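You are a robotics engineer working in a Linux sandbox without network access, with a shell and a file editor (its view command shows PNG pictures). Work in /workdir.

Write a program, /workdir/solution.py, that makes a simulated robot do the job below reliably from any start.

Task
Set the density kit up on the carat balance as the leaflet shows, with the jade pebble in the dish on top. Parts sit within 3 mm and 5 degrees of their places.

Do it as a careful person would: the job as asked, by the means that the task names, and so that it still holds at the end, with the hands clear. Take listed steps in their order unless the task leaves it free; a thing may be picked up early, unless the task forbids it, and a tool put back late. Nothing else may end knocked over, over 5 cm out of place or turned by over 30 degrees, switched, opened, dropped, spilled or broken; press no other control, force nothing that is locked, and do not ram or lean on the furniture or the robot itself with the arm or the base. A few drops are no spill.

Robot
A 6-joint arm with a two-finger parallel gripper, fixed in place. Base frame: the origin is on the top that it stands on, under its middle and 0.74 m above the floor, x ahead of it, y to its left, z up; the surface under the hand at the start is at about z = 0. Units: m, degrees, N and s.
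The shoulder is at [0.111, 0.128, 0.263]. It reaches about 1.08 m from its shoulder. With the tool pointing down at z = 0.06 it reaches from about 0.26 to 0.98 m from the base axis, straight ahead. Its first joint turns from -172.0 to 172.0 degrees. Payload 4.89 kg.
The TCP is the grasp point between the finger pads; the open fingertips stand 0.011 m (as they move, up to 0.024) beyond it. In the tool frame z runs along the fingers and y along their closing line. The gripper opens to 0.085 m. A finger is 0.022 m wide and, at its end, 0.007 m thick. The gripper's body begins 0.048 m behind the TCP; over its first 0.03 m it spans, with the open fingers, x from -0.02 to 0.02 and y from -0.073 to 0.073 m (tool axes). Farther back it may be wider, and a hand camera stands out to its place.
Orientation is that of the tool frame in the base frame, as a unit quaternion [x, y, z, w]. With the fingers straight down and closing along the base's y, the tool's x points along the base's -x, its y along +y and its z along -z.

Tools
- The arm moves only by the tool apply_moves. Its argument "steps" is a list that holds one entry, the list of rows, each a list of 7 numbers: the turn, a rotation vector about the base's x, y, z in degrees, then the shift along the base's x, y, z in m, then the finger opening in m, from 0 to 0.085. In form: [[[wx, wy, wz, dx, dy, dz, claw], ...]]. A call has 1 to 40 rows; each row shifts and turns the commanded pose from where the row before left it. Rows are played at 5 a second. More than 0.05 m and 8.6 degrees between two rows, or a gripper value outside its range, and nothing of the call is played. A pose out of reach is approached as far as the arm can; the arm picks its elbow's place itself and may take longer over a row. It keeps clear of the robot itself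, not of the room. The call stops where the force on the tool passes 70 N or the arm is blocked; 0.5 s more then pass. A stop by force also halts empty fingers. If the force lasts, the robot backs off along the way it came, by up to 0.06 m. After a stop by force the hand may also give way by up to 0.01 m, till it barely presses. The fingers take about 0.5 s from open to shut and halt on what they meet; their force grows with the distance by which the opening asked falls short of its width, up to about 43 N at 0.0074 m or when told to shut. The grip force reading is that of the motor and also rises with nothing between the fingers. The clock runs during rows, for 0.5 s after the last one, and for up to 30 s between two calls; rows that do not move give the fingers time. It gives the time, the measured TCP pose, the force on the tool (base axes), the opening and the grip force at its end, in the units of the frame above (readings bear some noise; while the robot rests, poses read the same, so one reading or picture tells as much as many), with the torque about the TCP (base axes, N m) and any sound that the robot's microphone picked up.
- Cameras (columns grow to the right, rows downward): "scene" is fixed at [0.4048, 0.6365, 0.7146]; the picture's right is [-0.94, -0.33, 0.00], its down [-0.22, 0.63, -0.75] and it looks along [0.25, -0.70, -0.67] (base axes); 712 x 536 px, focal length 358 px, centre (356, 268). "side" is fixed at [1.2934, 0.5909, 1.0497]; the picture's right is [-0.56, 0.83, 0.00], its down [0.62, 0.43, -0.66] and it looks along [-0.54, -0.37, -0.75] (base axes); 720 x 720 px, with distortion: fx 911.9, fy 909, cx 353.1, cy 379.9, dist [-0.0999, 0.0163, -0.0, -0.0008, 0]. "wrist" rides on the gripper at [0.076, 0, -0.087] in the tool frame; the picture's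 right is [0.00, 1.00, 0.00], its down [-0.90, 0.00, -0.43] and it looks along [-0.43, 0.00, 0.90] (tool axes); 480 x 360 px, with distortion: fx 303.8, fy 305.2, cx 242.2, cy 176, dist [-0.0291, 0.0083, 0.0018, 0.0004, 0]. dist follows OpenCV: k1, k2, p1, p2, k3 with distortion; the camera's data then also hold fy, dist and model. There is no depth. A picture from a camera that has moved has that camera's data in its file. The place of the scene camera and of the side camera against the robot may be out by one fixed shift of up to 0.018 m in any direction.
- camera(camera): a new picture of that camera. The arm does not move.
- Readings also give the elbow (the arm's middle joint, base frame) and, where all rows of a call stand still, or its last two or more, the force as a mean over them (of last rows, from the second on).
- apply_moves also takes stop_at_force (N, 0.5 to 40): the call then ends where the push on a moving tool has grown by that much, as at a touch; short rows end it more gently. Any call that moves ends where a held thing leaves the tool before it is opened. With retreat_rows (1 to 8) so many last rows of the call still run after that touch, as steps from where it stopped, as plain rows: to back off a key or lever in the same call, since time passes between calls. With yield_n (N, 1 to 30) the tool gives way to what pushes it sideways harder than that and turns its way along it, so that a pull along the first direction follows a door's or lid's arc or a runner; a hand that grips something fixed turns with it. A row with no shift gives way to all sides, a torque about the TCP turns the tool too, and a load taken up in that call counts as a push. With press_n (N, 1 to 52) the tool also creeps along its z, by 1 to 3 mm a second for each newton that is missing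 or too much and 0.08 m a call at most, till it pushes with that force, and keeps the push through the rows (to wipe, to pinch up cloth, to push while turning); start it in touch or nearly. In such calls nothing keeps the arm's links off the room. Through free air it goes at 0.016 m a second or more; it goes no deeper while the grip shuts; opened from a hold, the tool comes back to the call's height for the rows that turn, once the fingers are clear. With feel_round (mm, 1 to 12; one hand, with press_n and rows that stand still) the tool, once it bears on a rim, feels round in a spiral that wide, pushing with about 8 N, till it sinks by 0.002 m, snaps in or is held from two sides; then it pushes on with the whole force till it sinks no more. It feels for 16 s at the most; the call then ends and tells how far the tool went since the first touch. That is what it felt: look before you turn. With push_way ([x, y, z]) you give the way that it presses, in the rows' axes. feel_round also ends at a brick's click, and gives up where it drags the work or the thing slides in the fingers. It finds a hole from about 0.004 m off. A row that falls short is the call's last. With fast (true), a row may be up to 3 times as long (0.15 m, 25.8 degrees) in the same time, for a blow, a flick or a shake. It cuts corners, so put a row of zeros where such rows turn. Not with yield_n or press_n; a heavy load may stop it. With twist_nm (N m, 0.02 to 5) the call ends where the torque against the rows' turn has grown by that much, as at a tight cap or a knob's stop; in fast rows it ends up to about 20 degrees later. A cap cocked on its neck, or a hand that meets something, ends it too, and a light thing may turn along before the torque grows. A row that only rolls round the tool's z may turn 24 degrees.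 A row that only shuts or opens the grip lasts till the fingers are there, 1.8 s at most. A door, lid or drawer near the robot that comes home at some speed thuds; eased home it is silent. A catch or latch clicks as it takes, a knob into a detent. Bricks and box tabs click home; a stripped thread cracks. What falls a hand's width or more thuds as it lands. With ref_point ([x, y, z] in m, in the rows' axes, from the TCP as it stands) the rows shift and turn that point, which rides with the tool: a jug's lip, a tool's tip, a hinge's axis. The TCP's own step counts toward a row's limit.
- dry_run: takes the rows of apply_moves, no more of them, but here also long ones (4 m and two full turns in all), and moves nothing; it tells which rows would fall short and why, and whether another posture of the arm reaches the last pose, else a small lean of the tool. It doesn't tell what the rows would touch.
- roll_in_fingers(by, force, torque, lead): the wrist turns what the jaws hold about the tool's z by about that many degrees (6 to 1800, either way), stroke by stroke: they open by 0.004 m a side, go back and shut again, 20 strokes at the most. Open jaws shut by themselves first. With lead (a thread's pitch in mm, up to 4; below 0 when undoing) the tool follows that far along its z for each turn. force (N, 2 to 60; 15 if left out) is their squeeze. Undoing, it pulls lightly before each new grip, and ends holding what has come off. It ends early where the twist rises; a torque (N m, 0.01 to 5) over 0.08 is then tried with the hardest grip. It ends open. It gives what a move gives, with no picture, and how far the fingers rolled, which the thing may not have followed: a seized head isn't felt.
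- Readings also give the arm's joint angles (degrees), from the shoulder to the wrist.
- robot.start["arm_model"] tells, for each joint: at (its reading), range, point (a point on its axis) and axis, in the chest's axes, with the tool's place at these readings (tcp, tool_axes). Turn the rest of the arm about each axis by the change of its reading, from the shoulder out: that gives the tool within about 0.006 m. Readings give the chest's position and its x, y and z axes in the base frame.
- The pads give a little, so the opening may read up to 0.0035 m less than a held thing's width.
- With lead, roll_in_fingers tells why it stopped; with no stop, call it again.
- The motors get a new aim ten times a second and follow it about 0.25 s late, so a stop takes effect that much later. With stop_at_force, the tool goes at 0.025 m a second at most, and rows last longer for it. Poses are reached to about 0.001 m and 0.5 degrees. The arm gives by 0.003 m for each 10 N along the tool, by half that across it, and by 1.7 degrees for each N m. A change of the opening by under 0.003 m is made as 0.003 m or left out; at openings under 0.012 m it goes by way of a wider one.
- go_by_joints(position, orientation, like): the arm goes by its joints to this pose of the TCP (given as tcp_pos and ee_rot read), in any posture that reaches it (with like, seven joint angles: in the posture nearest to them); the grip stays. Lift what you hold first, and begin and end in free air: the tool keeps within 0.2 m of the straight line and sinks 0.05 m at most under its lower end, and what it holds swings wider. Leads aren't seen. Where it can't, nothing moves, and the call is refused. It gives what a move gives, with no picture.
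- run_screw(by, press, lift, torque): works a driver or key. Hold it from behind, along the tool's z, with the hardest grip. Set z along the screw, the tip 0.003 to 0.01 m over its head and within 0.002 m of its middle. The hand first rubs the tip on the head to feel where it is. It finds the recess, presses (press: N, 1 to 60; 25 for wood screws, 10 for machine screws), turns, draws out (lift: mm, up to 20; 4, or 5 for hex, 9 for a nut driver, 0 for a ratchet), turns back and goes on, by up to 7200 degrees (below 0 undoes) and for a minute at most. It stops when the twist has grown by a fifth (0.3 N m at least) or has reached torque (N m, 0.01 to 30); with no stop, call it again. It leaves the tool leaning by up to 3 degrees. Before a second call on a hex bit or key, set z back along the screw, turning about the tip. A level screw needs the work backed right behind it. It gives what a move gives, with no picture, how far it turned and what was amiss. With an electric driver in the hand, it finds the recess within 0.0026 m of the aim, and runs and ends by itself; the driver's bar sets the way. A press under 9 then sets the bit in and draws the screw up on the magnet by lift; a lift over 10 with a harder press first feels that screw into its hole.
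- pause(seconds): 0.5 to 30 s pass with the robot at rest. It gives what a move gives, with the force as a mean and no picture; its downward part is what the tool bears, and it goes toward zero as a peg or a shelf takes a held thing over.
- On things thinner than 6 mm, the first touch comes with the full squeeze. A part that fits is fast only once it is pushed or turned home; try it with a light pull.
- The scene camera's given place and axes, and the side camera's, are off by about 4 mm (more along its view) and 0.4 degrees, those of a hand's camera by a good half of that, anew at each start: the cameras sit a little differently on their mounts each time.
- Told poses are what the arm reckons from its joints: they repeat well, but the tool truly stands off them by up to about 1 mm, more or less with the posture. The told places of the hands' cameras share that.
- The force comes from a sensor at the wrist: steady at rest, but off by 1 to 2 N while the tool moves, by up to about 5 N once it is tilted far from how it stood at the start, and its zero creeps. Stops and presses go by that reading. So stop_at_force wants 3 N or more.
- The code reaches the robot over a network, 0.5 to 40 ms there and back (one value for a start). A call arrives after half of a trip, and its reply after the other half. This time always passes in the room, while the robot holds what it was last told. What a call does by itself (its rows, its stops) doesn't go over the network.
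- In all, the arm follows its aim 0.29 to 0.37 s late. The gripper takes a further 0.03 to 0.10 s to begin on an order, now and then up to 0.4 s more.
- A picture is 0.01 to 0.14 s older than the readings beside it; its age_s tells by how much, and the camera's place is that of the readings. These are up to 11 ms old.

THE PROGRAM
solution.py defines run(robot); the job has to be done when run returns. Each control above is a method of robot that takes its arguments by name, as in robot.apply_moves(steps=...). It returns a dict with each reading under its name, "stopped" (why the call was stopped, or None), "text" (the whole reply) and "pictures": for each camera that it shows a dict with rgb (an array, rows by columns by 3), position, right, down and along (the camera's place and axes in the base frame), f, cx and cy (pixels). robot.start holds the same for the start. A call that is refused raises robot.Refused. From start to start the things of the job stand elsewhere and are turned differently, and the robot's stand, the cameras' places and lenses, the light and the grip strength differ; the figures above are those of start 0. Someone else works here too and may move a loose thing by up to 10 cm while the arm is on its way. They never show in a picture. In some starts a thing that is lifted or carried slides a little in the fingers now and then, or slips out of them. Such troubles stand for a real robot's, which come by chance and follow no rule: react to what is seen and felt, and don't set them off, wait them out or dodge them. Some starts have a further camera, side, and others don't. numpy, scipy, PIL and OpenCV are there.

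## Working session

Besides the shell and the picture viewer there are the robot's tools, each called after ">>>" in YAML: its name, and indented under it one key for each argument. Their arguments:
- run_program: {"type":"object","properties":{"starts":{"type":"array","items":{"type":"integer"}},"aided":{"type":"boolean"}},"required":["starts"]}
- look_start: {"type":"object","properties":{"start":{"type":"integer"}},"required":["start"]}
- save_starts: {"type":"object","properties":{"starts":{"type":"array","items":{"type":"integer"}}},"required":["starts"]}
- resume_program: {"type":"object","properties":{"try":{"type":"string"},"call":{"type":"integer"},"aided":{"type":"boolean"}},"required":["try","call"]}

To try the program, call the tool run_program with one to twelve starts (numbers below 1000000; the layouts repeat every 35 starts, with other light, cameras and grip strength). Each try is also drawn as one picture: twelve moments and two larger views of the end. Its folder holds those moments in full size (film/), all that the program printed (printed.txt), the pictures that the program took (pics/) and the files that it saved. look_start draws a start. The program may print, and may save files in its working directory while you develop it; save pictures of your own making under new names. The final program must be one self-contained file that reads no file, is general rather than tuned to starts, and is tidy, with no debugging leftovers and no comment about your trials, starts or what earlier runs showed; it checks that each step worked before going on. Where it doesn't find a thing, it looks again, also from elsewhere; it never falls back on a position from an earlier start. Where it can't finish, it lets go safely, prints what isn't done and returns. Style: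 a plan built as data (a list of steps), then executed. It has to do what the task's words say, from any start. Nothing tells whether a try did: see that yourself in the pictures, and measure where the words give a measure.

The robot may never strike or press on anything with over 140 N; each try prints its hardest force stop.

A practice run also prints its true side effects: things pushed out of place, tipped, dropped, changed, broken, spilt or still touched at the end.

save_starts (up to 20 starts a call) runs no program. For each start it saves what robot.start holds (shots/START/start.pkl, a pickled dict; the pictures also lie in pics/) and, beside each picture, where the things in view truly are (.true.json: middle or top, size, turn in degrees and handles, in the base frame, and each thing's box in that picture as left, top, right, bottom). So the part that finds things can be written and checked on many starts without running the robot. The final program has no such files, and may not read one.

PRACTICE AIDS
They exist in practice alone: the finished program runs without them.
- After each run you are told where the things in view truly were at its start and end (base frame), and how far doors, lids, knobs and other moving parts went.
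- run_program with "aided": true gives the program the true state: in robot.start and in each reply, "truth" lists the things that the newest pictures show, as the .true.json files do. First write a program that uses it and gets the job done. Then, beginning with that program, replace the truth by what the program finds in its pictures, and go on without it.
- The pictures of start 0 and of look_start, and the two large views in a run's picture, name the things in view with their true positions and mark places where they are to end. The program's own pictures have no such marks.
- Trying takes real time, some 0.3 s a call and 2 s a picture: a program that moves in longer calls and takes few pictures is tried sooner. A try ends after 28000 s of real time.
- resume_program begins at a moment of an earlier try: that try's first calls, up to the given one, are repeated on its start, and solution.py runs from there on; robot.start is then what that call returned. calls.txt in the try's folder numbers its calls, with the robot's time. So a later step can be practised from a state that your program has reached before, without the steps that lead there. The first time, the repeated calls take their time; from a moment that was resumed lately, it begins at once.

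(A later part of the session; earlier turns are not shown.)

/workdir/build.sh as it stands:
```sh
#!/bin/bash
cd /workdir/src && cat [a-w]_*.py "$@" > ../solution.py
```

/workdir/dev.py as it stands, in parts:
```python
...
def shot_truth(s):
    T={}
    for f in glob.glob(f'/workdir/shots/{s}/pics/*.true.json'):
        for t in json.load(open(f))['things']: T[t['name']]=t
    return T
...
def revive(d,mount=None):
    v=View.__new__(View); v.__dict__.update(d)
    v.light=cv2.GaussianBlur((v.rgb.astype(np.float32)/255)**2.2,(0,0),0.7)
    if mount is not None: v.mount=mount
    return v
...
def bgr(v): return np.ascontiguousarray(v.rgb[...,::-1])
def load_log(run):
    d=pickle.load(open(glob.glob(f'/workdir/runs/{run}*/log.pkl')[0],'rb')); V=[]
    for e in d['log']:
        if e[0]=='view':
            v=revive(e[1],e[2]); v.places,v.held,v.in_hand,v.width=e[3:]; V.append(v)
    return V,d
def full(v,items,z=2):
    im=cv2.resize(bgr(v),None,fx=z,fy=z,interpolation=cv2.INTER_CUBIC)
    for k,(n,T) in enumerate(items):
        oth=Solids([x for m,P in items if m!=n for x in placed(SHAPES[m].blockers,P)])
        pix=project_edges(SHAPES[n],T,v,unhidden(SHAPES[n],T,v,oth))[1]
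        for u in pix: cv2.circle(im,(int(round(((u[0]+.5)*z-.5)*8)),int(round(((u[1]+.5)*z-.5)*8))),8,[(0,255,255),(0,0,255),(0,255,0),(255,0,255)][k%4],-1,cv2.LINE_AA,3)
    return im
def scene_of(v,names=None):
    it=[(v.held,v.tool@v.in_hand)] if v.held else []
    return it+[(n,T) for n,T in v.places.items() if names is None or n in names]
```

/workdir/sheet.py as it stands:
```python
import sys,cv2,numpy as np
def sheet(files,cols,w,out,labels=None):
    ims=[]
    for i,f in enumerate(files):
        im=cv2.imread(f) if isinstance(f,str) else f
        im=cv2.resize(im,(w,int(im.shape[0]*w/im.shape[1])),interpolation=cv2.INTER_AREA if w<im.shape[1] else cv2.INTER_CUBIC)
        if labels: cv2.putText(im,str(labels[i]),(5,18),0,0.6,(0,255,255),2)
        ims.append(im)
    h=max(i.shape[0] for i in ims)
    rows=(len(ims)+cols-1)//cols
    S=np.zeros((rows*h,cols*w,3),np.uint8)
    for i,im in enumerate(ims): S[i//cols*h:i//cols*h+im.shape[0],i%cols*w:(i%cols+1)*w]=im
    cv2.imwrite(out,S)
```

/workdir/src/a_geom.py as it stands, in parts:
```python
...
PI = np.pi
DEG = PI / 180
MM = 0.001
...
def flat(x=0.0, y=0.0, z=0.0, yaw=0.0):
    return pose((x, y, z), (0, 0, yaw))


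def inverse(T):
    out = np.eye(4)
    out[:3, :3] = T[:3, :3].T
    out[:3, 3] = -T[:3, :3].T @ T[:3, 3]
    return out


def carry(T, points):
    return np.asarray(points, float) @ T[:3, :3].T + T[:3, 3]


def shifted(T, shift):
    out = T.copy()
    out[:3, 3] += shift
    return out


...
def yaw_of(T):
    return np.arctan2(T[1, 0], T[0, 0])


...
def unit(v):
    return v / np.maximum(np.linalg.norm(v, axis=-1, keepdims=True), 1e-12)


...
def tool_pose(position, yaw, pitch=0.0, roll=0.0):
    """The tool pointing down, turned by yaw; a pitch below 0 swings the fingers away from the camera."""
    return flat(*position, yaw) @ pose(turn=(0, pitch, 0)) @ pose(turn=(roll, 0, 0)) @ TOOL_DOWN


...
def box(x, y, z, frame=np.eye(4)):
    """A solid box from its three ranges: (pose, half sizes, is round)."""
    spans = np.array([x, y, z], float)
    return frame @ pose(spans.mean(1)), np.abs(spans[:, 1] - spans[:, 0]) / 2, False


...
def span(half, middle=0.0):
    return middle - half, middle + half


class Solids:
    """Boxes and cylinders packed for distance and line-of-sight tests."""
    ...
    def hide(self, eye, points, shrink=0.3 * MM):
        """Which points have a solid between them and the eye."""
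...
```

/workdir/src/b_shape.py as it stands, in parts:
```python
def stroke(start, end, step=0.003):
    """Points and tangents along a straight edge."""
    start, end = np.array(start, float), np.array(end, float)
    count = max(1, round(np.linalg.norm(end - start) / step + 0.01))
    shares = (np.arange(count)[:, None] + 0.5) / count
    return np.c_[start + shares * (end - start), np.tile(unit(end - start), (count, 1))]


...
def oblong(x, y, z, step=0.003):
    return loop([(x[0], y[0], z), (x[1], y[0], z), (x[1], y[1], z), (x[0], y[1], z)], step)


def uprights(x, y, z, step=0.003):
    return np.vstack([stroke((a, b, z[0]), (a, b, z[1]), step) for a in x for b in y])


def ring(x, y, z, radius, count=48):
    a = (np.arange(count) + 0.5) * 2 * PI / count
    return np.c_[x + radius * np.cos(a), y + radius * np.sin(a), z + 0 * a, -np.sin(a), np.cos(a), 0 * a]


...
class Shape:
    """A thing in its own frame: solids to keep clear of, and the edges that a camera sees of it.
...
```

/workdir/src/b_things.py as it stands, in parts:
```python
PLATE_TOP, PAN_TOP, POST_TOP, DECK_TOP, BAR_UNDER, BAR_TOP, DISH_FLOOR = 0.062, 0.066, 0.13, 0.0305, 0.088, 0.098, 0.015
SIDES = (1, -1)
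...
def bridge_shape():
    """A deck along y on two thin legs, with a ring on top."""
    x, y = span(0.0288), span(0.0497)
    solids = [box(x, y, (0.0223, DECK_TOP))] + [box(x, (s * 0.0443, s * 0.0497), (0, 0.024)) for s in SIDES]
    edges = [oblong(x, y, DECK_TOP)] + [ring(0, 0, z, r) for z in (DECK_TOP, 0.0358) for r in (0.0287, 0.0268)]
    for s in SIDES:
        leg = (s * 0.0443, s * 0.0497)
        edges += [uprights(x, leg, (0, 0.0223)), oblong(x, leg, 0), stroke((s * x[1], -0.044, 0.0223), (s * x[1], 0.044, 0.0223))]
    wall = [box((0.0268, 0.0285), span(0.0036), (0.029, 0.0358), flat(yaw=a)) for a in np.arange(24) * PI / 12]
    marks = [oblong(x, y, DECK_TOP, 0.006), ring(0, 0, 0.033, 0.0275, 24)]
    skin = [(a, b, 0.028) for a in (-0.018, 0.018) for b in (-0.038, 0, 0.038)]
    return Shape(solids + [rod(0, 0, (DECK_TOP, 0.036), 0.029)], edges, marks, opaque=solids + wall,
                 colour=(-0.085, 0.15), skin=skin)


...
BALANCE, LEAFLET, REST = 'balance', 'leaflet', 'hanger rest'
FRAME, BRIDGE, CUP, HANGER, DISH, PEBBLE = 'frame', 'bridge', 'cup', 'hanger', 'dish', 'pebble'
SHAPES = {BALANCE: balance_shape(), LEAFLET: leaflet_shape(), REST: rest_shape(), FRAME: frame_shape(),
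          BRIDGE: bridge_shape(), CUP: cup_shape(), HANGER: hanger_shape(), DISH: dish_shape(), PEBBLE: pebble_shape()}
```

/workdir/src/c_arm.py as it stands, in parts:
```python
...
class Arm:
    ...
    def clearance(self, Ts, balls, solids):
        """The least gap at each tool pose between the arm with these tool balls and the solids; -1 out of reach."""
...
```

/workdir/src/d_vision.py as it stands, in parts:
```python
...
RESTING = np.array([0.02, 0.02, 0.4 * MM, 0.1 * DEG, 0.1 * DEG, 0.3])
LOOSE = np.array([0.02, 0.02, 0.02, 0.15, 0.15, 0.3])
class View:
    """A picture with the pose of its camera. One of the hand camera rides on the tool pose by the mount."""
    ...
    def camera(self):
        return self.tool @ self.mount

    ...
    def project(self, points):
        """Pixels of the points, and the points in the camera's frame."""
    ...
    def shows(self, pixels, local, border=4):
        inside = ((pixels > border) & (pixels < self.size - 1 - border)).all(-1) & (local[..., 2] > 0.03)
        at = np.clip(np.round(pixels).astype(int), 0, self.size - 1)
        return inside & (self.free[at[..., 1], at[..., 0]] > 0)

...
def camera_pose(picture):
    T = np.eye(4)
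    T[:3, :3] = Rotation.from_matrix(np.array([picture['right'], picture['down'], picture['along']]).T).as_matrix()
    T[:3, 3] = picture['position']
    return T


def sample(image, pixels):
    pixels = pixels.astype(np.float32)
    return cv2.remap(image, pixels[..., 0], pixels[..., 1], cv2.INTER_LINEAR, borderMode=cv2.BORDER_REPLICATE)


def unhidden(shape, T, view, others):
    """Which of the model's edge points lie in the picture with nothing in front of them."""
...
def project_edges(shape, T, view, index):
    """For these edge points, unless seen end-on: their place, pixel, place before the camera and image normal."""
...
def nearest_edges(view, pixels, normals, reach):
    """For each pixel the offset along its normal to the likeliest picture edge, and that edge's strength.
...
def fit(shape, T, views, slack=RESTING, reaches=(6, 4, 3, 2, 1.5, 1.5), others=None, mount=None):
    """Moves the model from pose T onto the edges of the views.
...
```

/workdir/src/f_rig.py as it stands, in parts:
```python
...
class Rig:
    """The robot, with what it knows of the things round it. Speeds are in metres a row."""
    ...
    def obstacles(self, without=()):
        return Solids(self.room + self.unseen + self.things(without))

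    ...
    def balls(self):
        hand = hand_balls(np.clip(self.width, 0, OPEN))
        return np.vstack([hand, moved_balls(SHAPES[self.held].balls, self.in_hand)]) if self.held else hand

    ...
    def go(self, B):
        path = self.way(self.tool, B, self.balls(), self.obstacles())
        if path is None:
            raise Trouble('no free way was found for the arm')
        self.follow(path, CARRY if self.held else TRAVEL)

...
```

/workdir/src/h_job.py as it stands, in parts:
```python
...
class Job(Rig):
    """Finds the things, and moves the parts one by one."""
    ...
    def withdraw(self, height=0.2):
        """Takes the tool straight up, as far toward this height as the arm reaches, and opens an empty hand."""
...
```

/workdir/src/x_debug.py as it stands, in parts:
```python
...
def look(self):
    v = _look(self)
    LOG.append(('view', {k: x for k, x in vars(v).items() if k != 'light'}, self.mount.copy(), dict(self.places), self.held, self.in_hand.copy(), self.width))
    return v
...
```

View /workdir/v/a.png

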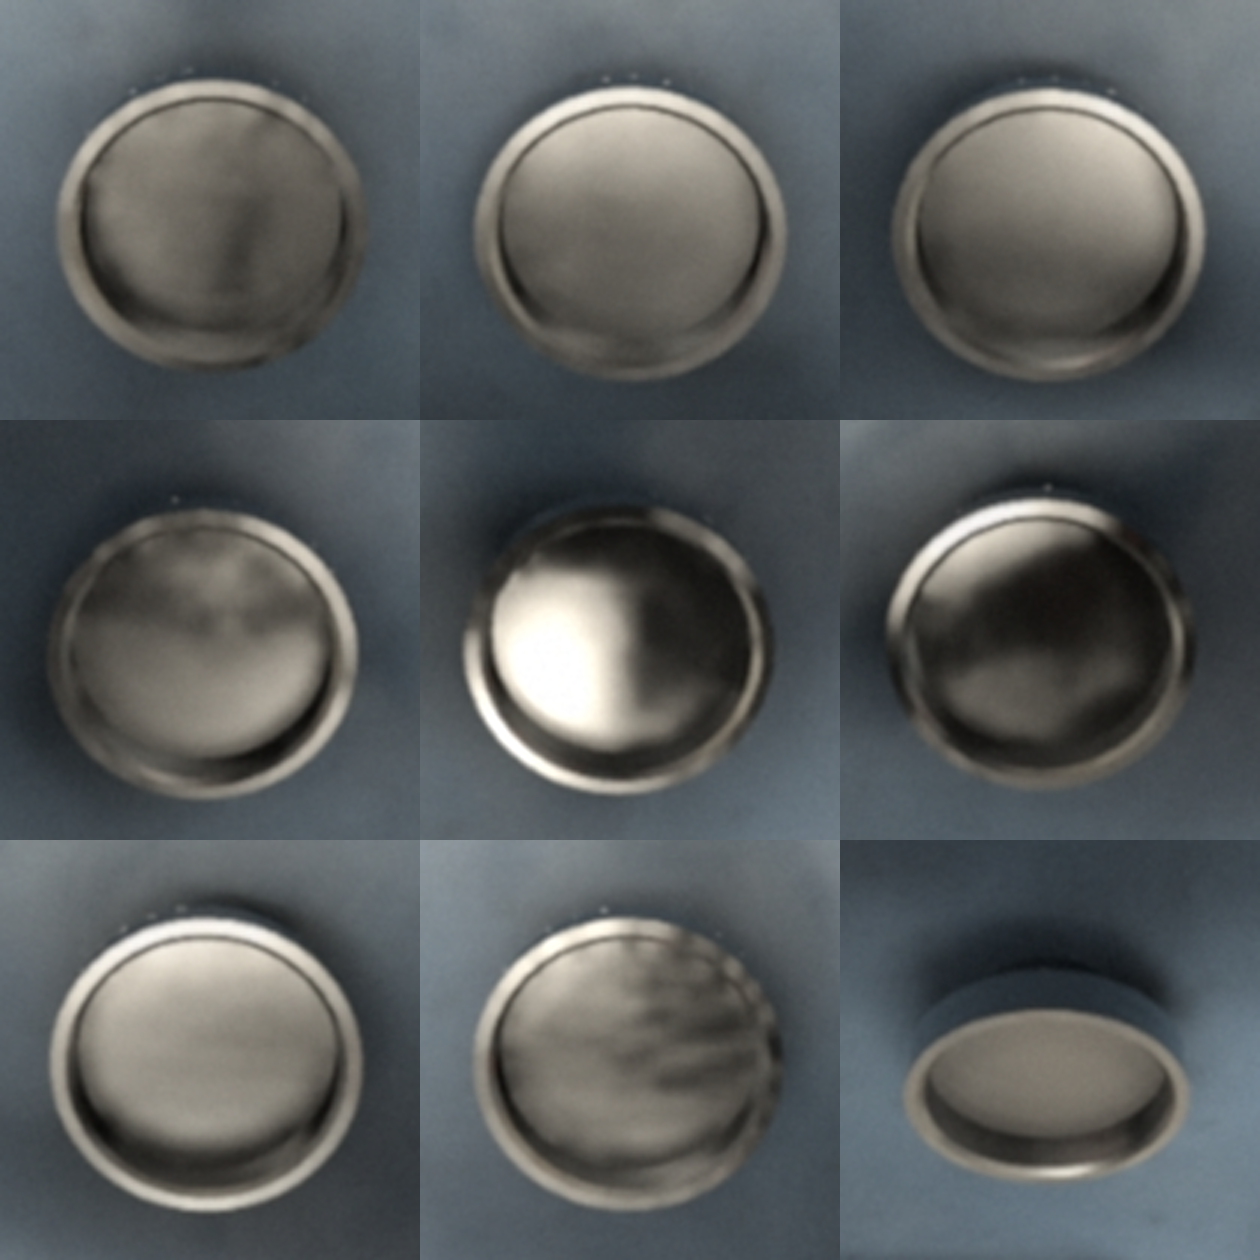

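```bash
cd /workdir && grep -n -E "bridge|balance" runs/010_start0/notes.txt | grep -v "in hand" | cut -c1-170 | head -50; cat > t1.py <<'E'
from dev import *
V,d=load_log('010_start0'); W,_=load_log('010_start1')
cv2.imwrite('v/a.png',np.vstack([np.hstack([full(v,scene_of(v,[BALANCE,FRAME]),2)[:, 130:830] for v in (V[31],W[30])])]))
E
python3 t1.py
```

```text
3:[8] seek bridge s0.61 n4.0 c0.8 [806.3  62.6   1.9] y44.3 t0.2
9:[12] calibrate balance s0.76 n6.0 c1.0 d[-0.4 -0.3 -1.2] r[-0.1 -0.  -0.2] mount [ 0.9 -0.6  5.7] [-0.01  0.09  0.27]
21:[19] target balance s0.75 n0.6 c1.0 d[0.2 0.2 0. ] r[0.  0.  0.1]
31:[25] locate bridge s0.62 n1.2 c0.8 d[-0.1 -0.9 -0.6] r[-0.  -0.  -0.3]
32:[25] chosen bridge at [ 0. 35. 35.] w0.0576 o0.084 lean 0
33:[26] hover bridge s0.71 n0.5 c0.5 d[ 0.1 -0.2 -0. ] r[-0. -0.  0.]
36:[26] gripped bridge w0.0581 claw0.0496 f42.4 F[1.1, -0.5, -0.2]
41:[30] target balance s0.88 n0.1 c1.0 d[ 0.1  0.3 -0. ] r[-0.  -0.   0.1]
47:[30] aligned bridge d[0.9 0.1 8.9] r[-0.  -0.1 -0.1] F[0.06, -0.76, -1.03] None
48:[30] lowered bridge d[ 1.  -0.2  4.7] r[-0.2 -0.3  0.3] F[0.2, -1.0, -0.2] stopped in row 14: the force o
50:[31] event bridge not in: 0.0010 0.0050 0.5
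52:[32] target balance s0.82 n0.1 c1.0 d[ 0.2  0.3 -0. ] r[-0.   0.   0.1]
58:[32] aligned bridge d[ 0.5  0.1 10. ] r[0.  0.2 0.2] F[-0.03, -0.89, -1.46] None
59:[32] lowered bridge d[0.6 0.  5.1] r[-0.5 -0.1  0.2] F[-0.3, -0.6, -0.2] stopped in row 14: the force o
61:[33] event bridge not in: 0.0007 0.0053 0.3
63:[34] target balance s0.93 n0.1 c1.0 d[-0.1 -0.1  0. ] r[-0.  -0.   0.1]
69:[34] aligned bridge d[ 0.4  0.3 10.1] r[-0.2  0.2  0.2] F[0.13, -0.83, -1.61] None
70:[34] lowered bridge d[0.5 0.3 4.8] r[-0.3  0.2  0.2] F[0.3, 0.1, -0.2] stopped in row 12: the force o
72:[35] event bridge not in: 0.0007 0.0045 1.3
74:[36] target balance s0.88 n0.1 c1.0 d[-0.2  0.1  0. ] r[-0.  0.  0.]
80:[36] aligned bridge d[-0.9  0.4  9.6] r[-0.1  0.   0.2] F[0.83, -0.49, -1.27] None
81:[36] lowered bridge d[-1.1  0.5  5.1] r[-0.1  0.   0.2] F[0.4, -1.0, 0.4] stopped in row 13: the force o
83:[37] event bridge not in: 0.0012 0.0051 0.2
85:[38] target balance s0.90 n0.1 c1.0 d[-0.1  0.3 -0. ] r[-0.   0.   0.1]
91:[38] aligned bridge d[0.5 1.  9.7] r[ 0.1  0.  -0.2] F[-0.18, -0.54, -1.5] None
92:[38] lowered bridge d[0.4 1.2 5.2] r[ 0.2 -0.  -0.2] F[-0.5, -0.3, 0.4] stopped in row 14: the force o
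94:[39] event bridge not in: 0.0012 0.0051 0.2
96:[40] target balance s0.91 n0.1 c1.0 d[-0.1  0.1  0. ] r[-0.  -0.   0.1]
102:[40] aligned bridge d[ 0.1 -1.5  9.8] r[0.2 0.  0.1] F[0.16, 0.05, -1.79] None
103:[40] lowered bridge d[-0.  -0.4  2.6] r[0.4 0.  0.1] F[0.6, 0.2, -0.8] stopped in row 18: the force o
105:[41] event bridge not in: 0.0006 0.0027 0.3
107:[42] target balance s0.91 n0.1 c1.0 d[-0.1  0.   0. ] r[-0.  0.  0.]
113:[42] aligned bridge d[2.  0.7 9.2] r[-0.2 -0.1  0.1] F[0.61, -0.33, -1.05] None
114:[42] lowered bridge d[2.  0.7 5.1] r[-0.2 -0.1  0.1] F[-0.6, -1.3, 0.5] stopped in row 14: the force o
116:[43] event bridge not in: 0.0022 0.0050 0.3
118:[44] target balance s0.91 n0.1 c1.0 d[-0.3 -0.1  0. ] r[-0.  -0.   0.1]
123:[44] aligned bridge d[-1.4 -1.2  9.6] r[ 0.1 -0.1 -0.2] F[0.61, -0.12, -0.96] None
124:[44] lowered bridge d[-1.5 -1.2  5.2] r[-0.3  0.  -0.2] F[0.5, 0.2, 0.5] stopped in row 16: the force o
126:[45] event bridge not in: 0.0018 0.0053 0.2
128:[46] target balance s0.87 n0.1 c1.0 d[-0.2 -0.1  0. ] r[-0.  0.  0.]
134:[46] aligned bridge d[ 1.5 -0.5  9.7] r[ 0.  -0.3 -0.3] F[0.2, -0.93, -1.89] None
135:[46] lowered bridge d[ 2.  -1.2  5.3] r[-0.1 -0.4 -0.2] F[0.1, 0.0, -0.5] stopped in row 11: the force o
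137:[47] event bridge not in: 0.0022 0.0054 0.4
139:[48] target balance s0.83 n0.1 c1.0 d[0.1 0.2 0. ] r[-0.   0.   0.1]
145:[48] aligned bridge d[-1.3  1.   9.5] r[-0.1  0.1  0.2] F[0.11, -0.07, -1.57] None
146:[48] lowered bridge d[-1.3  0.4  5.2] r[-0.3  0.2  0.1] F[0.4, -0.4, 0.4] stopped in row 11: the force o
148:[49] event bridge not in: 0.0014 0.0053 0.2
149:[49] trouble bridge 
```

View /workdir/v/a.png

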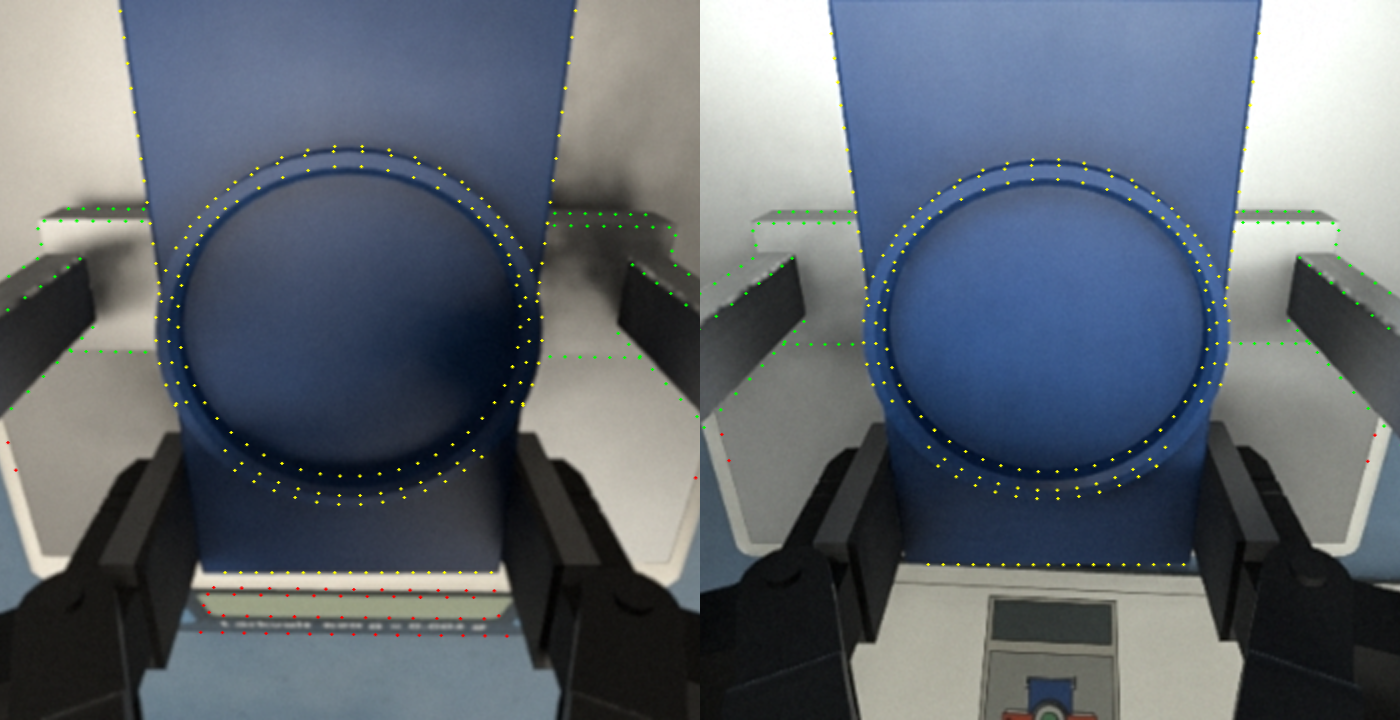

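```bash
cd /workdir && cat > t1.py <<'E'
from dev import *
V,d=load_log('010_start1')
ims=[]
for i in (24,25,32,33,34,41):
    v=V[i]; T=v.places[BRIDGE]
    p=v.project(carry(T,[(0,0,.025)]))[0][0]
    im=cv2.copyMakeBorder(bgr(v),150,150,150,150,0); x,y=(p+150).astype(int)
    im=cv2.resize(im[y-75:y+75,x-75:x+75],None,fx=3,fy=3,interpolation=cv2.INTER_CUBIC)
    ims.append(((im/255.)**0.7*255).astype(np.uint8))
cv2.imwrite('v/a.png',np.vstack([np.hstack(ims[:3]),np.hstack(ims[3:])]))
E
python3 t1.py
```

```text
(no output)
```

View /workdir/v/a.png

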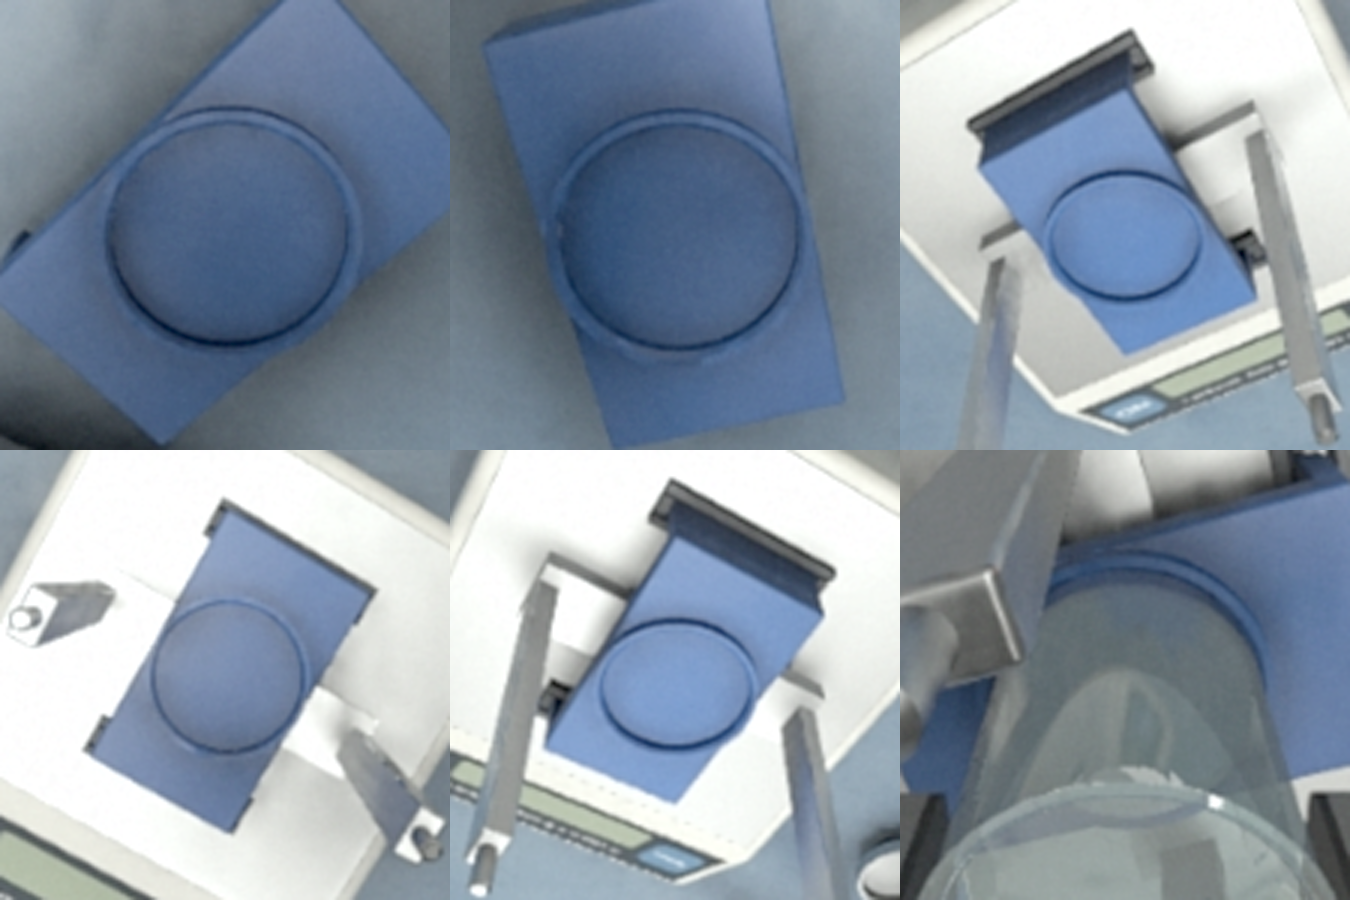

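```bash
cd /workdir && cat > t1.py <<'E'
from dev import *
V0,_=load_log('010_start0'); V1,_=load_log('010_start1')
d=pickle.load(open('runs/006_start0/out.pkl','rb'))
m=V0[-1].mount; told=inverse(d[33]['tool'])@camera_pose(d[33]['pic'])
def mk(e):
    v=View(e['pic'],e['tool'],m,e['w']); return v
C=[mk(e) for e in d[33:45]]
t=shot_truth(0)['beaker bridge']; print(t)
sh=SHAPES[BRIDGE]
def strength(views,T,pts,opq):
    tot=[]
    for v in views:
        eye=carry(inverse(T),v.eye); P=carry(T,pts[:,:3]); pix,loc=v.project(P)
        ok=v.shows(pix,loc)&~opq.hide(eye,pts[:,:3])
        if ok.sum()<2: continue
        al=v.project(P+MM*pts[:,3:]@T[:3,:3].T)[0]-pix; n=unit(al)@[[0,1],[-1,0]]
        a=sample(v.light,(pix+.5*n)[None])[0]; b=sample(v.light,(pix-.5*n)[None])[0]
        tot+=list((np.linalg.norm((a-b)/((a+b)/2+.01)**.7,axis=1)[ok])**.5)
    return np.mean(tot) if tot else 0
body=Solids(sh.solids[:3]); none=Solids([])
T=flat(*t['centre'][:2],0,t['yaw']*DEG)
f=fit(sh,T,C); T=f.pose; print(T[:3,3],f.support)
T[2,3]=0
for name,views,T in (('C',C,T),('seated',V1[32:35],V1[36].places[BRIDGE])):
  print(name,'ring: rows z, cols r'); rs=np.arange(25.4,30,.4); print('    ',rs.round(1))
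  for z in np.arange(29,37.1,.5): print(z,(np.array([strength(views,T,ring(0,0,z*MM,r*MM,96),none) for r in rs])*100).round().astype(int))
  print('deck y edges'); ys=np.arange(48.6,51,.3); print('    ',ys.round(1))
  for z in np.arange(29,33.1,.5): print(z,(np.array([strength(views,T,np.vstack([stroke((-.027,s*y*MM,z*MM),(.027,s*y*MM,z*MM)) for s in SIDES]),none) for y in ys])*100).round().astype(int))
  print('deck x edges'); ys=np.arange(27.8,30,.3); print('    ',ys.round(1))
  for z in np.arange(29,33.1,.5): print(z,(np.array([strength(views,T,np.vstack([stroke((s*y*MM,q*.02,z*MM),(s*y*MM,q*.048,z*MM)) for s in SIDES for q in SIDES]),none) for y in ys])*100).round().astype(int))
E
python3 t1.py
```

```text
{'name': 'beaker bridge', 'centre': [0.806, 0.062, 0.018], 'size': [0.058, 0.1, 0.036], 'yaw': -136.0, 'tilt': 0, 'foot_top_z': [0.0, 0.036], 'box': [266, 274, 299, 312]}
[0.80608079 0.06156834 0.00047927] 0.5952070025978555
C ring: rows z, cols r
     [25.4 25.8 26.2 26.6 27.  27.4 27.8 28.2 28.6 29.  29.4 29.8]
29.0 [26 28 29 32 34 33 32 32 33 32 30 28]
29.5 [27 29 30 33 35 35 33 34 34 32 29 27]
30.0 [28 30 31 33 35 35 35 35 34 31 28 25]
30.5 [31 32 32 31 33 35 36 35 34 31 27 25]
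31.0 [33 34 33 30 31 35 35 33 32 30 29 27]
31.5 [34 35 32 29 31 33 33 32 33 32 30 28]
32.0 [34 34 31 30 31 33 33 32 32 33 32 29]
32.5 [32 31 31 33 34 35 34 31 31 32 31 29]
33.0 [27 28 36 38 36 36 35 31 29 30 30 28]
33.5 [25 32 40 41 37 36 35 32 28 28 28 26]
34.0 [27 34 41 41 37 35 34 33 28 27 27 25]
34.5 [30 35 40 40 36 33 33 33 29 27 26 24]
35.0 [32 34 37 37 34 30 31 33 31 28 27 24]
35.5 [32 32 34 35 32 28 29 32 32 29 28 23]
36.0 [32 31 32 33 31 26 26 30 32 29 28 24]
36.5 [30 29 30 32 31 25 23 28 31 29 27 24]
37.0 [29 28 28 31 30 25 20 25 29 27 25 23]
deck y edges
     [48.6 48.9 49.2 49.5 49.8 50.1 50.4 50.7]
29.0 [22 25 26 26 27 29 30 30]
29.5 [23 28 30 31 31 33 33 31]
30.0 [25 30 34 35 35 36 34 31]
30.5 [26 32 36 37 38 37 34 30]
31.0 [29 34 36 37 37 36 33 28]
31.5 [31 35 36 35 35 33 30 26]
32.0 [32 35 35 33 31 29 26 23]
32.5 [32 33 33 30 27 25 22 20]
33.0 [31 31 30 27 24 21 19 18]
deck x edges
     [27.8 28.1 28.4 28.7 29.  29.3 29.6 29.9]
29.0 [27 28 29 29 30 32 32 31]
29.5 [28 31 32 32 33 34 33 31]
30.0 [30 33 35 36 36 35 33 30]
30.5 [31 35 37 38 37 36 33 29]
31.0 [32 36 38 39 37 35 32 28]
31.5 [33 37 38 38 36 33 30 26]
32.0 [33 36 37 36 33 30 27 24]
32.5 [33 35 35 33 30 27 24 22]
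33.0 [31 33 33 31 28 24 22 21]
seated ring: rows z, cols r
     [25.4 25.8 26.2 26.6 27.  27.4 27.8 28.2 28.6 29.  29.4 29.8]
29.0 [46 46 43 44 50 53 53 51 49 47 47 47]
29.5 [48 48 46 44 48 52 52 50 48 49 50 49]
30.0 [49 49 48 47 46 49 50 49 51 52 52 50]
30.5 [49 49 47 48 48 46 48 51 53 54 53 51]
31.0 [49 48 45 46 48 46 49 53 55 55 53 51]
31.5 [47 45 42 44 48 52 51 53 54 54 53 51]
32.0 [45 41 37 42 52 57 56 51 52 53 52 51]
32.5 [42 35 33 45 56 60 59 54 49 51 51 50]
33.0 [37 29 34 48 57 61 60 56 50 48 49 48]
33.5 [31 28 37 50 57 60 60 57 53 45 46 46]
34.0 [31 31 39 50 56 59 59 57 54 48 42 43]
34.5 [33 33 40 49 55 57 57 55 53 49 42 39]
35.0 [36 34 41 48 53 55 55 54 52 49 44 36]
35.5 [37 36 41 47 51 52 52 51 50 48 45 38]
36.0 [38 37 41 46 49 50 49 48 47 47 44 39]
36.5 [39 38 42 46 48 47 45 44 44 45 44 40]
37.0 [39 39 42 45 46 44 42 41 42 43 42 40]
deck y edges
     [48.6 48.9 49.2 49.5 49.8 50.1 50.4 50.7]
29.0 [62 68 72 75 75 73 70 65]
29.5 [64 70 74 76 76 74 70 66]
30.0 [65 71 74 77 76 74 70 66]
30.5 [66 71 74 76 75 73 68 64]
31.0 [65 70 73 74 73 70 66 62]
31.5 [64 68 70 71 69 66 62 60]
32.0 [62 65 66 67 65 62 59 57]
32.5 [59 61 62 62 61 58 55 54]
33.0 [55 57 57 57 56 53 51 51]
deck x edges
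     [27.8 28.1 28.4 28.7 29.  29.3 29.6 29.9]
29.0 [59 64 67 69 69 68 67 66]
29.5 [60 65 68 70 70 68 66 65]
30.0 [61 66 69 70 70 68 65 63]
30.5 [62 66 69 70 70 68 64 61]
31.0 [62 66 69 70 69 67 63 59]
31.5 [62 65 68 69 68 66 61 57]
32.0 [61 64 67 68 67 64 60 55]
32.5 [60 63 65 66 65 62 58 53]
33.0 [58 61 63 64 63 60 56 52]
```

```bash
cd /workdir && cat > t1.py <<'E'
from dev import *
V1,_=load_log('010_start1')
v=V1[30]; T=v.tool@v.in_hand
im=bgr(v)[65:265,140:340]
im=((cv2.resize(im,None,fx=6,fy=6,interpolation=cv2.INTER_CUBIC)/255.)**0.6*255).astype(np.uint8)
for k,(r,z) in enumerate([(26.2,31),(26.4,34),(28.8,34),(29,31)]):
    a=(np.arange(24)+k/4)*2*PI/24
    pix=v.project(carry(T,np.c_[r*np.cos(a),r*np.sin(a),z+0*a]*MM))[0]-(140,65)
    for u in pix: cv2.circle(im,(int((u[0]+.5)*6),int((u[1]+.5)*6)),2,[(0,255,255),(0,0,255),(0,255,0),(255,0,255)][k],-1)
cv2.imwrite('v/a.png',im)
E
python3 t1.py
```

```text
(no output)
```

View /workdir/v/a.png

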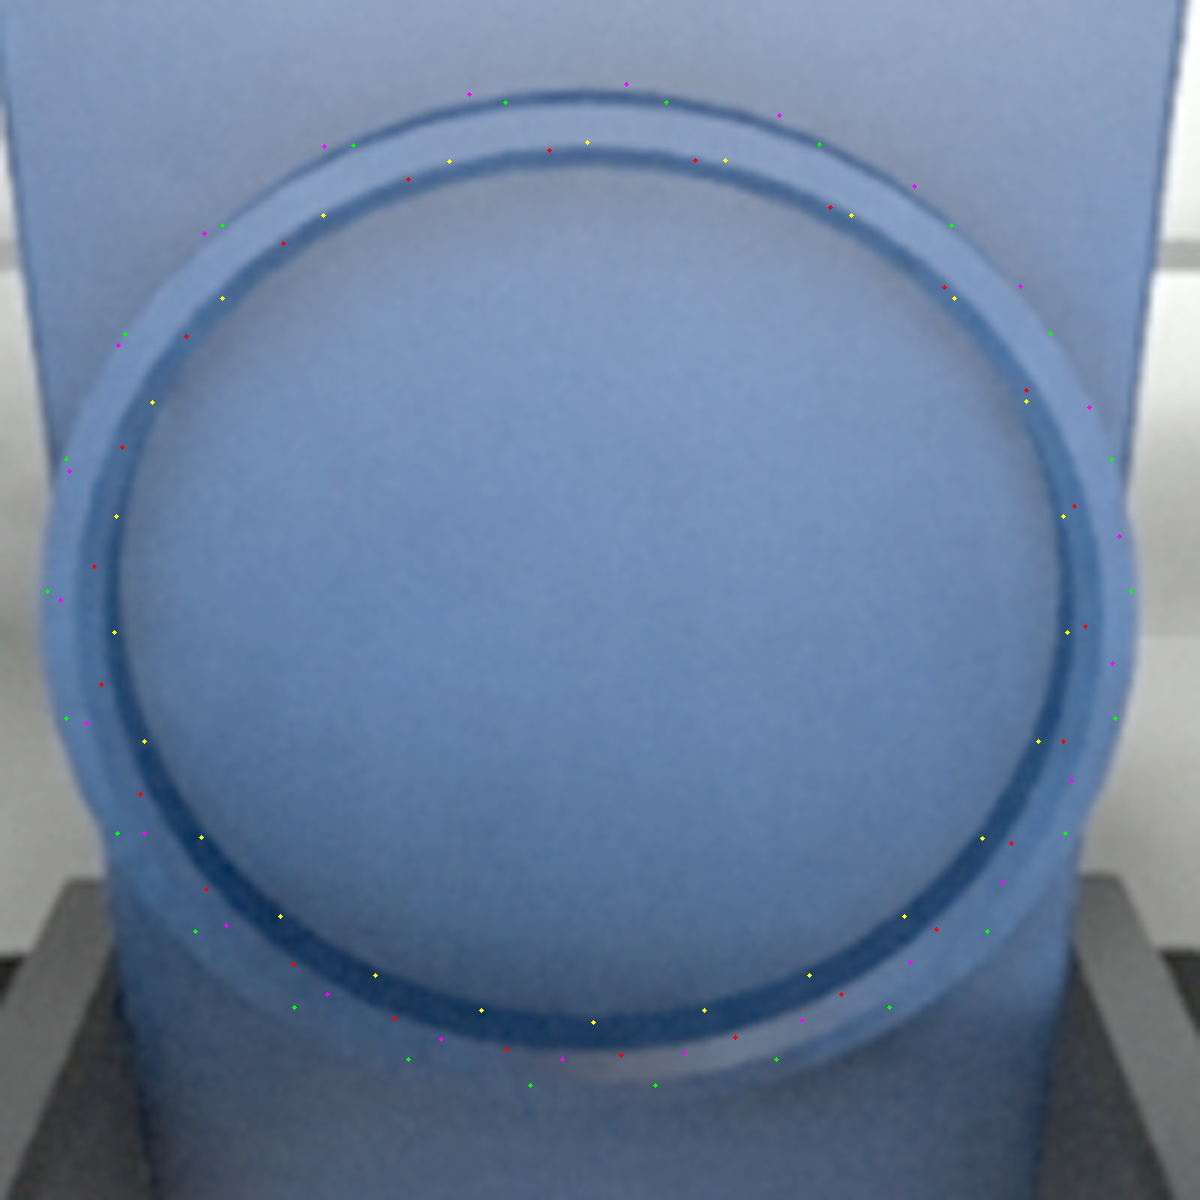

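```bash
cd /workdir && cat > refine.py <<'E'
from dev import *
def refine(build,p,sets,rounds=3,step=0.3,only=None):
    """sets: list of [views, T, slack]"""
    p=dict(p)
    for r in range(rounds):
        sh=build(p)
        for s in sets: s[1]=fit(sh,s[1],s[0],s[2],(3,2,1.5,1.5)).pose
        def score(q):
            sh=build(q); tot=[]
            for views,T,_ in sets:
                for v in views:
                    pts,pix,loc,n=project_edges(sh,T,v,unhidden(sh,T,v,None))
                    if len(pts)<5: continue
                    o,st=nearest_edges(v,pix,n,2)
                    tot.append(np.mean(st*np.exp(-.5*(o/.6)**2)))
            return np.mean(tot)
        best=score(p)
        for k in only or p:
            for sg in (1,-1):
                while True:
                    q=dict(p); q[k]=round(p[k]+sg*step,2); s=score(q)
                    if s>best: best,p=s,q
                    else: break
        print(round(best,3),p,flush=True); step=max(step*.6,.1)
    return p
def close(a,b):
    d=pickle.load(open('runs/006_start0/out.pkl','rb')); m=load_log('010_start0')[0][-1].mount
    return [View(e['pic'],e['tool'],m,e['w']) for e in d[a:b]]
E
cat > t1.py <<'E'
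from refine import *
V0,_=load_log('010_start0'); V1,_=load_log('010_start1')
def build(p):
    p={k:v*MM for k,v in p.items()}
    x, y = span(p['x']), span(p['y'])
    solids = [box(x, y, (p['under'], p['deck']))] + [box(x, (s * p['leg'], s * p['y']), (0, 0.024)) for s in SIDES]
    edges = [oblong(x, y, p['deck']),ring(0,0,p['floor'],p['ri']),ring(0,0,p['lip'],p['ri']),ring(0,0,p['top'],p['rc']),ring(0,0,p['top'],p['ro']),ring(0,0,p['floor'],p['ro'])]
    for s in SIDES:
        leg = (s * p['leg'], s * p['y'])
        edges += [uprights(x, leg, (0, p['under'])), oblong(x, leg, 0), stroke((s * x[1], -0.044, p['under']), (s * x[1], 0.044, p['under']))]
    wall = [box((0.0264, 0.0288), span(0.0036), (0.029, 0.0336), flat(yaw=a)) for a in np.arange(24) * PI / 12]
    return Shape(solids,edges,edges,opaque=solids+wall)
t=shot_truth(0)['beaker bridge']; R=RESTING*(1,1,.1,1,1,1)
sets=[[close(33,45),flat(*t['centre'][:2],0,t['yaw']*DEG),R],[V1[24:27],V1[26].places[BRIDGE]*1,R],[V1[32:35],V1[36].places[BRIDGE],R]]
sets[1][1][2,3]=0; sets[2][1][2,3]=.062
for v in (V1[28],V1[30],V0[28],V0[31]): sets.append([[v],v.tool@v.in_hand,LOOSE*.1])
refine(build,dict(x=28.8,y=49.7,under=22.3,deck=30.5,leg=44.3,floor=30.6,ri=26.2,lip=33.3,top=34.7,rc=27.3,ro=29),sets,4)
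E
time python3 t1.py
```

```text
0.514 {'x': 28.8, 'y': 49.7, 'under': 22.6, 'deck': 30.5, 'leg': 44.3, 'floor': 29.7, 'ri': 26.2, 'lip': 33.6, 'top': 35.0, 'rc': 27.3, 'ro': 29}
0.528 {'x': 28.8, 'y': 49.7, 'under': 22.6, 'deck': 30.5, 'leg': 44.3, 'floor': 29.7, 'ri': 26.2, 'lip': 33.78, 'top': 35.0, 'rc': 27.3, 'ro': 29}
0.541 {'x': 28.8, 'y': 49.7, 'under': 22.49, 'deck': 30.61, 'leg': 44.3, 'floor': 29.7, 'ri': 26.09, 'lip': 33.89, 'top': 35.11, 'rc': 27.19, 'ro': 29.11}
0.547 {'x': 28.8, 'y': 49.7, 'under': 22.49, 'deck': 30.61, 'leg': 44.3, 'floor': 29.7, 'ri': 26.09, 'lip': 33.99, 'top': 35.11, 'rc': 27.19, 'ro': 29.11}
real	0m10.686s
user	0m10.448s
sys	0m0.384s
```

```bash
cd /workdir && python3 - <<'E'
import re
s=open('src/b_things.py').read()
s=s.replace("""edges = [oblong(x, y, DECK_TOP)] + [ring(0, 0, z, r) for z in (DECK_TOP, 0.0358) for r in (0.0287, 0.0268)]""",
"""edges = [oblong(x, y, DECK_TOP)] + [ring(0, 0, z, r) for z, r in (
        (0.0298, 0.0261), (0.034, 0.0261), (0.0351, 0.0272), (0.0351, 0.029), (DECK_TOP, 0.029))]""")
s=s.replace("""box((0.0268, 0.0285), span(0.0036), (0.029, 0.0358), flat(yaw=a))""","""box((0.0264, 0.0288), span(0.0036), (0.029, 0.034), flat(yaw=a))""")
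s=s.replace("(0.0298, 0.0261)","(0.0303, 0.0261)")
open('src/b_things.py','w').write(s)
E
cat src/x_collect.py | head -30; tail -30 runs/010_start1/calls.txt | head -3
python3 - <<'E'
from dev import *
V,d=load_log('010_start1')
print(repr(V[-1].mount.round(6).tolist())); print({n:(T[:3,3].round(4).tolist(),round(yaw_of(T),4)) for n,T in V[-1].places.items()})
E
```

```text
import pickle
def run(robot):
    arm=Arm(robot.start); print(vars(arm))
    T={t['name']:t for t in robot.start['truth']}
    sol=list(STAND)+[box((-2,2),(-2,2),(-0.1,0))]
    for n,t in T.items():
        F=flat(*t['centre'],t['yaw']*DEG); h=np.array(t['size'])/2
        if n=='leaflet':
            G=F@pose((0,-0.0965,-0.133),(-32*DEG,0,0)); sol.append(box(span(0.21),(0,0.01),(0,0.315),G))
        else: sol.append((F,h,False))
    sol.append(box((-2,2),(-0.6,-0.40),(0,2)))
    W=Solids(sol)
    def meas(r):
        X=np.eye(4);X[:3,:3]=Rotation.from_quat(r['ee_rot']).as_matrix();X[:3,3]=r['tcp_pos'];return X
    st={'cmd':meas(robot.start),'w':OPEN}
    print(arm.solve(st['cmd'][None])[0]/DEG)
    def go(B,w=OPEN):
        balls=hand_balls(OPEN)
        for h in [0,0.3,0.35,0.4,0.45,0.5,0.55,0.6]:
            path=arm.route(st['cmd'],B,h,0.3)
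            if len(path)<2: path=path*2
            if arm.clearance(path,balls,W).min()>0.012: break
        else: return None
        rows=[]
        for X in timed(path,0.045):
            rows.append([*(rotvec(X[:3,:3]@st['cmd'][:3,:3].T)/DEG),*(X[:3,3]-st['cmd'][:3,3]),w]); st['cmd']=X
        rows+=[[0]*6+[w]]*2
        for i in range(0,len(rows),40):
            r=robot.apply_moves(steps=[[[float(v) for v in row] for row in rows[i:i+40]]])
            if r['stopped']: print('STOP',r['text'])
166 369.9 s apply_moves
167 371.3 s apply_moves
168 378.4 s apply_moves
[[0.000596, -0.900638, -0.434569, 0.076518], [0.999987, -0.001643, 0.004777, 0.000971], [-0.005016, -0.434567, 0.900626, -0.087525], [0.0, 0.0, 0.0, 1.0]]
{'balance': ([0.6, -0.065, -0.0002], np.float64(0.0026)), 'leaflet': ([0.7035, -0.22, 0.0014], np.float64(-0.059)), 'hanger rest': ([0.3802, -0.0952, -0.0008], np.float64(0.0023)), 'pebble': ([0.3085, 0.1031, 0.0005], np.float64(3.1255)), 'dish': ([0.4044, 0.0305, -0.0001], np.float64(-0.0561)), 'frame': ([0.5997, -0.0647, 0.0661], np.float64(-3.1365)), 'bridge': ([0.6006, -0.0653, 0.0619], np.float64(-0.0013)), 'cup': ([0.6, -0.0648, 0.0934], np.float64(-0.2652)), 'hanger': ([0.601, -0.0649, 0.1087], np.float64(-3.1326))}
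```

```bash
cd /workdir && cat > src/x_dish.py <<'E'

import pickle
def run(robot):
    st=robot.start; print(list(st), list(st['pictures']))
    r=robot.camera(camera='wrist')
    robot.start=dict(st, pictures=r['pictures'])
    if 'arm_model' not in st: print('no model')
    rig=Rig(robot)
    rig.mount[:]=[[0.000596, -0.900638, -0.434569, 0.076518], [0.999987, -0.001643, 0.004777, 0.000971], [-0.005016, -0.434567, 0.900626, -0.087525], [0.0, 0.0, 0.0, 1.0]]
    P={BALANCE:(0.6,-0.065,0,0),LEAFLET:(0.7035,-0.22,0,-0.059),REST:(0.3802,-0.0952,0,0),PEBBLE:(0.3085,0.1031,0,0),FRAME:(0.6,-0.065,0.066,0),HANGER:(0.6,-0.065,0.108,0)}
    rig.places={n:flat(*p) for n,p in P.items()}
    t=[t for t in r['truth'] if 'dish' in t['name']][0]; print(t)
    c=np.array(t['centre']); rig.places[DISH]=flat(*c[:2])
    out=[]
    gaze=rig.mount[:3,2]
    for pitch,dist in ((0,.14),(25,.14),(-25,.15),(40,.16)):
        for yaw in range(0,360,60):
            T=tool_pose((0,0,0),yaw*DEG,pitch*DEG); T=shifted(T,c-T[:3,:3]@(dist*gaze+rig.mount[:3,3]))
            if rig.arm.clearance([T],rig.balls(),rig.obstacles())[0]<0.012: continue
            try: rig.go(T)
            except Trouble: continue
            v=rig.look(); out.append({k:x for k,x in vars(v).items() if k!='light'})
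    print(len(out)); pickle.dump((out,t),open('out.pkl','wb'))
E
./build.sh x_dish.py
```

```text
(no output)
```

>>> resume_program:
  try: "010_start1"
  call: 195
  aided: true

```text
start 1: the program crashed; ended at 434 s after 1 calls; force stops 0; side effects: none; picture: runs/012_start1/film.png
truly, at the start (base frame, m): weighing frame middle [0.841, -0.093, 0.072], turned 178.0 degrees; beaker bridge middle [0.782, 0.017, 0.018], turned 73.0 degrees; density cup middle [0.918, 0.003, 0.035], turned -14.0 degrees; basket hanger middle [0.423, 0.123, 0.053], turned -25.0 degrees; weighing dish middle [0.404, 0.031, 0.011], turned 42.0 degrees; jade pebble middle [0.309, 0.104, 0.008], turned 177.0 degrees; leaflet middle [0.697, -0.316, 0.133], turned 177.0 degrees; hanger rest middle [0.38, -0.095, 0.056], turned 180.0 degrees; sample bag middle [0.155, -0.387, 0.01], turned 174.0 degrees
truly, at the end (base frame, m): 
['stopped', 'text', 'time', 'tcp_pos', 'ee_rot', 'force', 'mean force', 'ft_torque', 'gripper_width', 'gripper_force', 'joint angles', 'elbow', "joints allow a turn about the tool's z of", 'chest position', 'chest axes', 'truth', 'pictures', 'arm_model'] []
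Traceback (most recent call last):
  File "solution.py", line 1539, in run
    t=[t for t in r['truth'] if 'dish' in t['name']][0]; print(t)
      ~~~~~~~~~~~~~~~~~~~~~~~~~~~~~~~~~~~~~~~~~~~~~~^^^
IndexError: list index out of range
```

```bash
cd /workdir && python3 - <<'E'
s=open('src/x_dish.py').read()
s=s.replace("t=[t for t in r['truth'] if 'dish' in t['name']][0]; print(t)","rig.withdraw(0.3); rig.go(tool_pose((0.47,0.05,0.3),0)); tr=robot.camera(camera='wrist')['truth']+robot.camera(camera='scene')['truth']\n    t=([t for t in tr if 'dish' in t['name']]+[dict(centre=[0.41,0.02,0.01])])[0]; print(t)").replace("rig=Rig(robot)","rig=Job(robot)")
open('src/x_dish.py','w').write(s)
E
./build.sh x_dish.py
```

```text
(no output)
```

>>> resume_program:
  try: "010_start1"
  call: 195
  aided: true

```text
start 1: the program ran to its end; ended at 509 s after 38 calls; force stops 0; side effects: none; picture: runs/013_start1/film.png
truly, at the start (base frame, m): weighing frame middle [0.841, -0.093, 0.072], turned 178.0 degrees; beaker bridge middle [0.782, 0.017, 0.018], turned 73.0 degrees; density cup middle [0.918, 0.003, 0.035], turned -14.0 degrees; basket hanger middle [0.423, 0.123, 0.053], turned -25.0 degrees; weighing dish middle [0.404, 0.031, 0.011], turned 42.0 degrees; jade pebble middle [0.309, 0.104, 0.008], turned 177.0 degrees; leaflet middle [0.697, -0.316, 0.133], turned 177.0 degrees; hanger rest middle [0.38, -0.095, 0.056], turned 180.0 degrees; sample bag middle [0.155, -0.387, 0.01], turned 174.0 degrees
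truly, at the end (base frame, m): 
['stopped', 'text', 'time', 'tcp_pos', 'ee_rot', 'force', 'mean force', 'ft_torque', 'gripper_width', 'gripper_force', 'joint angles', 'elbow', "joints allow a turn about the tool's z of", 'chest position', 'chest axes', 'truth', 'pictures', 'arm_model'] []
{'centre': [0.41, 0.02, 0.01]}
15
```

```bash
cd /workdir && cat > t1.py <<'E'
from dev import *
out,t=pickle.load(open('runs/013_start1/out.pkl','rb'))
V=[revive(o) for o in out]
ims=[cv2.resize(bgr(v),(320,240),interpolation=cv2.INTER_AREA) for v in V]+[np.zeros((240,320,3),np.uint8)]
cv2.imwrite('v/a.png',np.vstack([np.hstack(ims[i:i+4]) for i in range(0,16,4)]))
E
python3 t1.py
```

```text
(no output)
```

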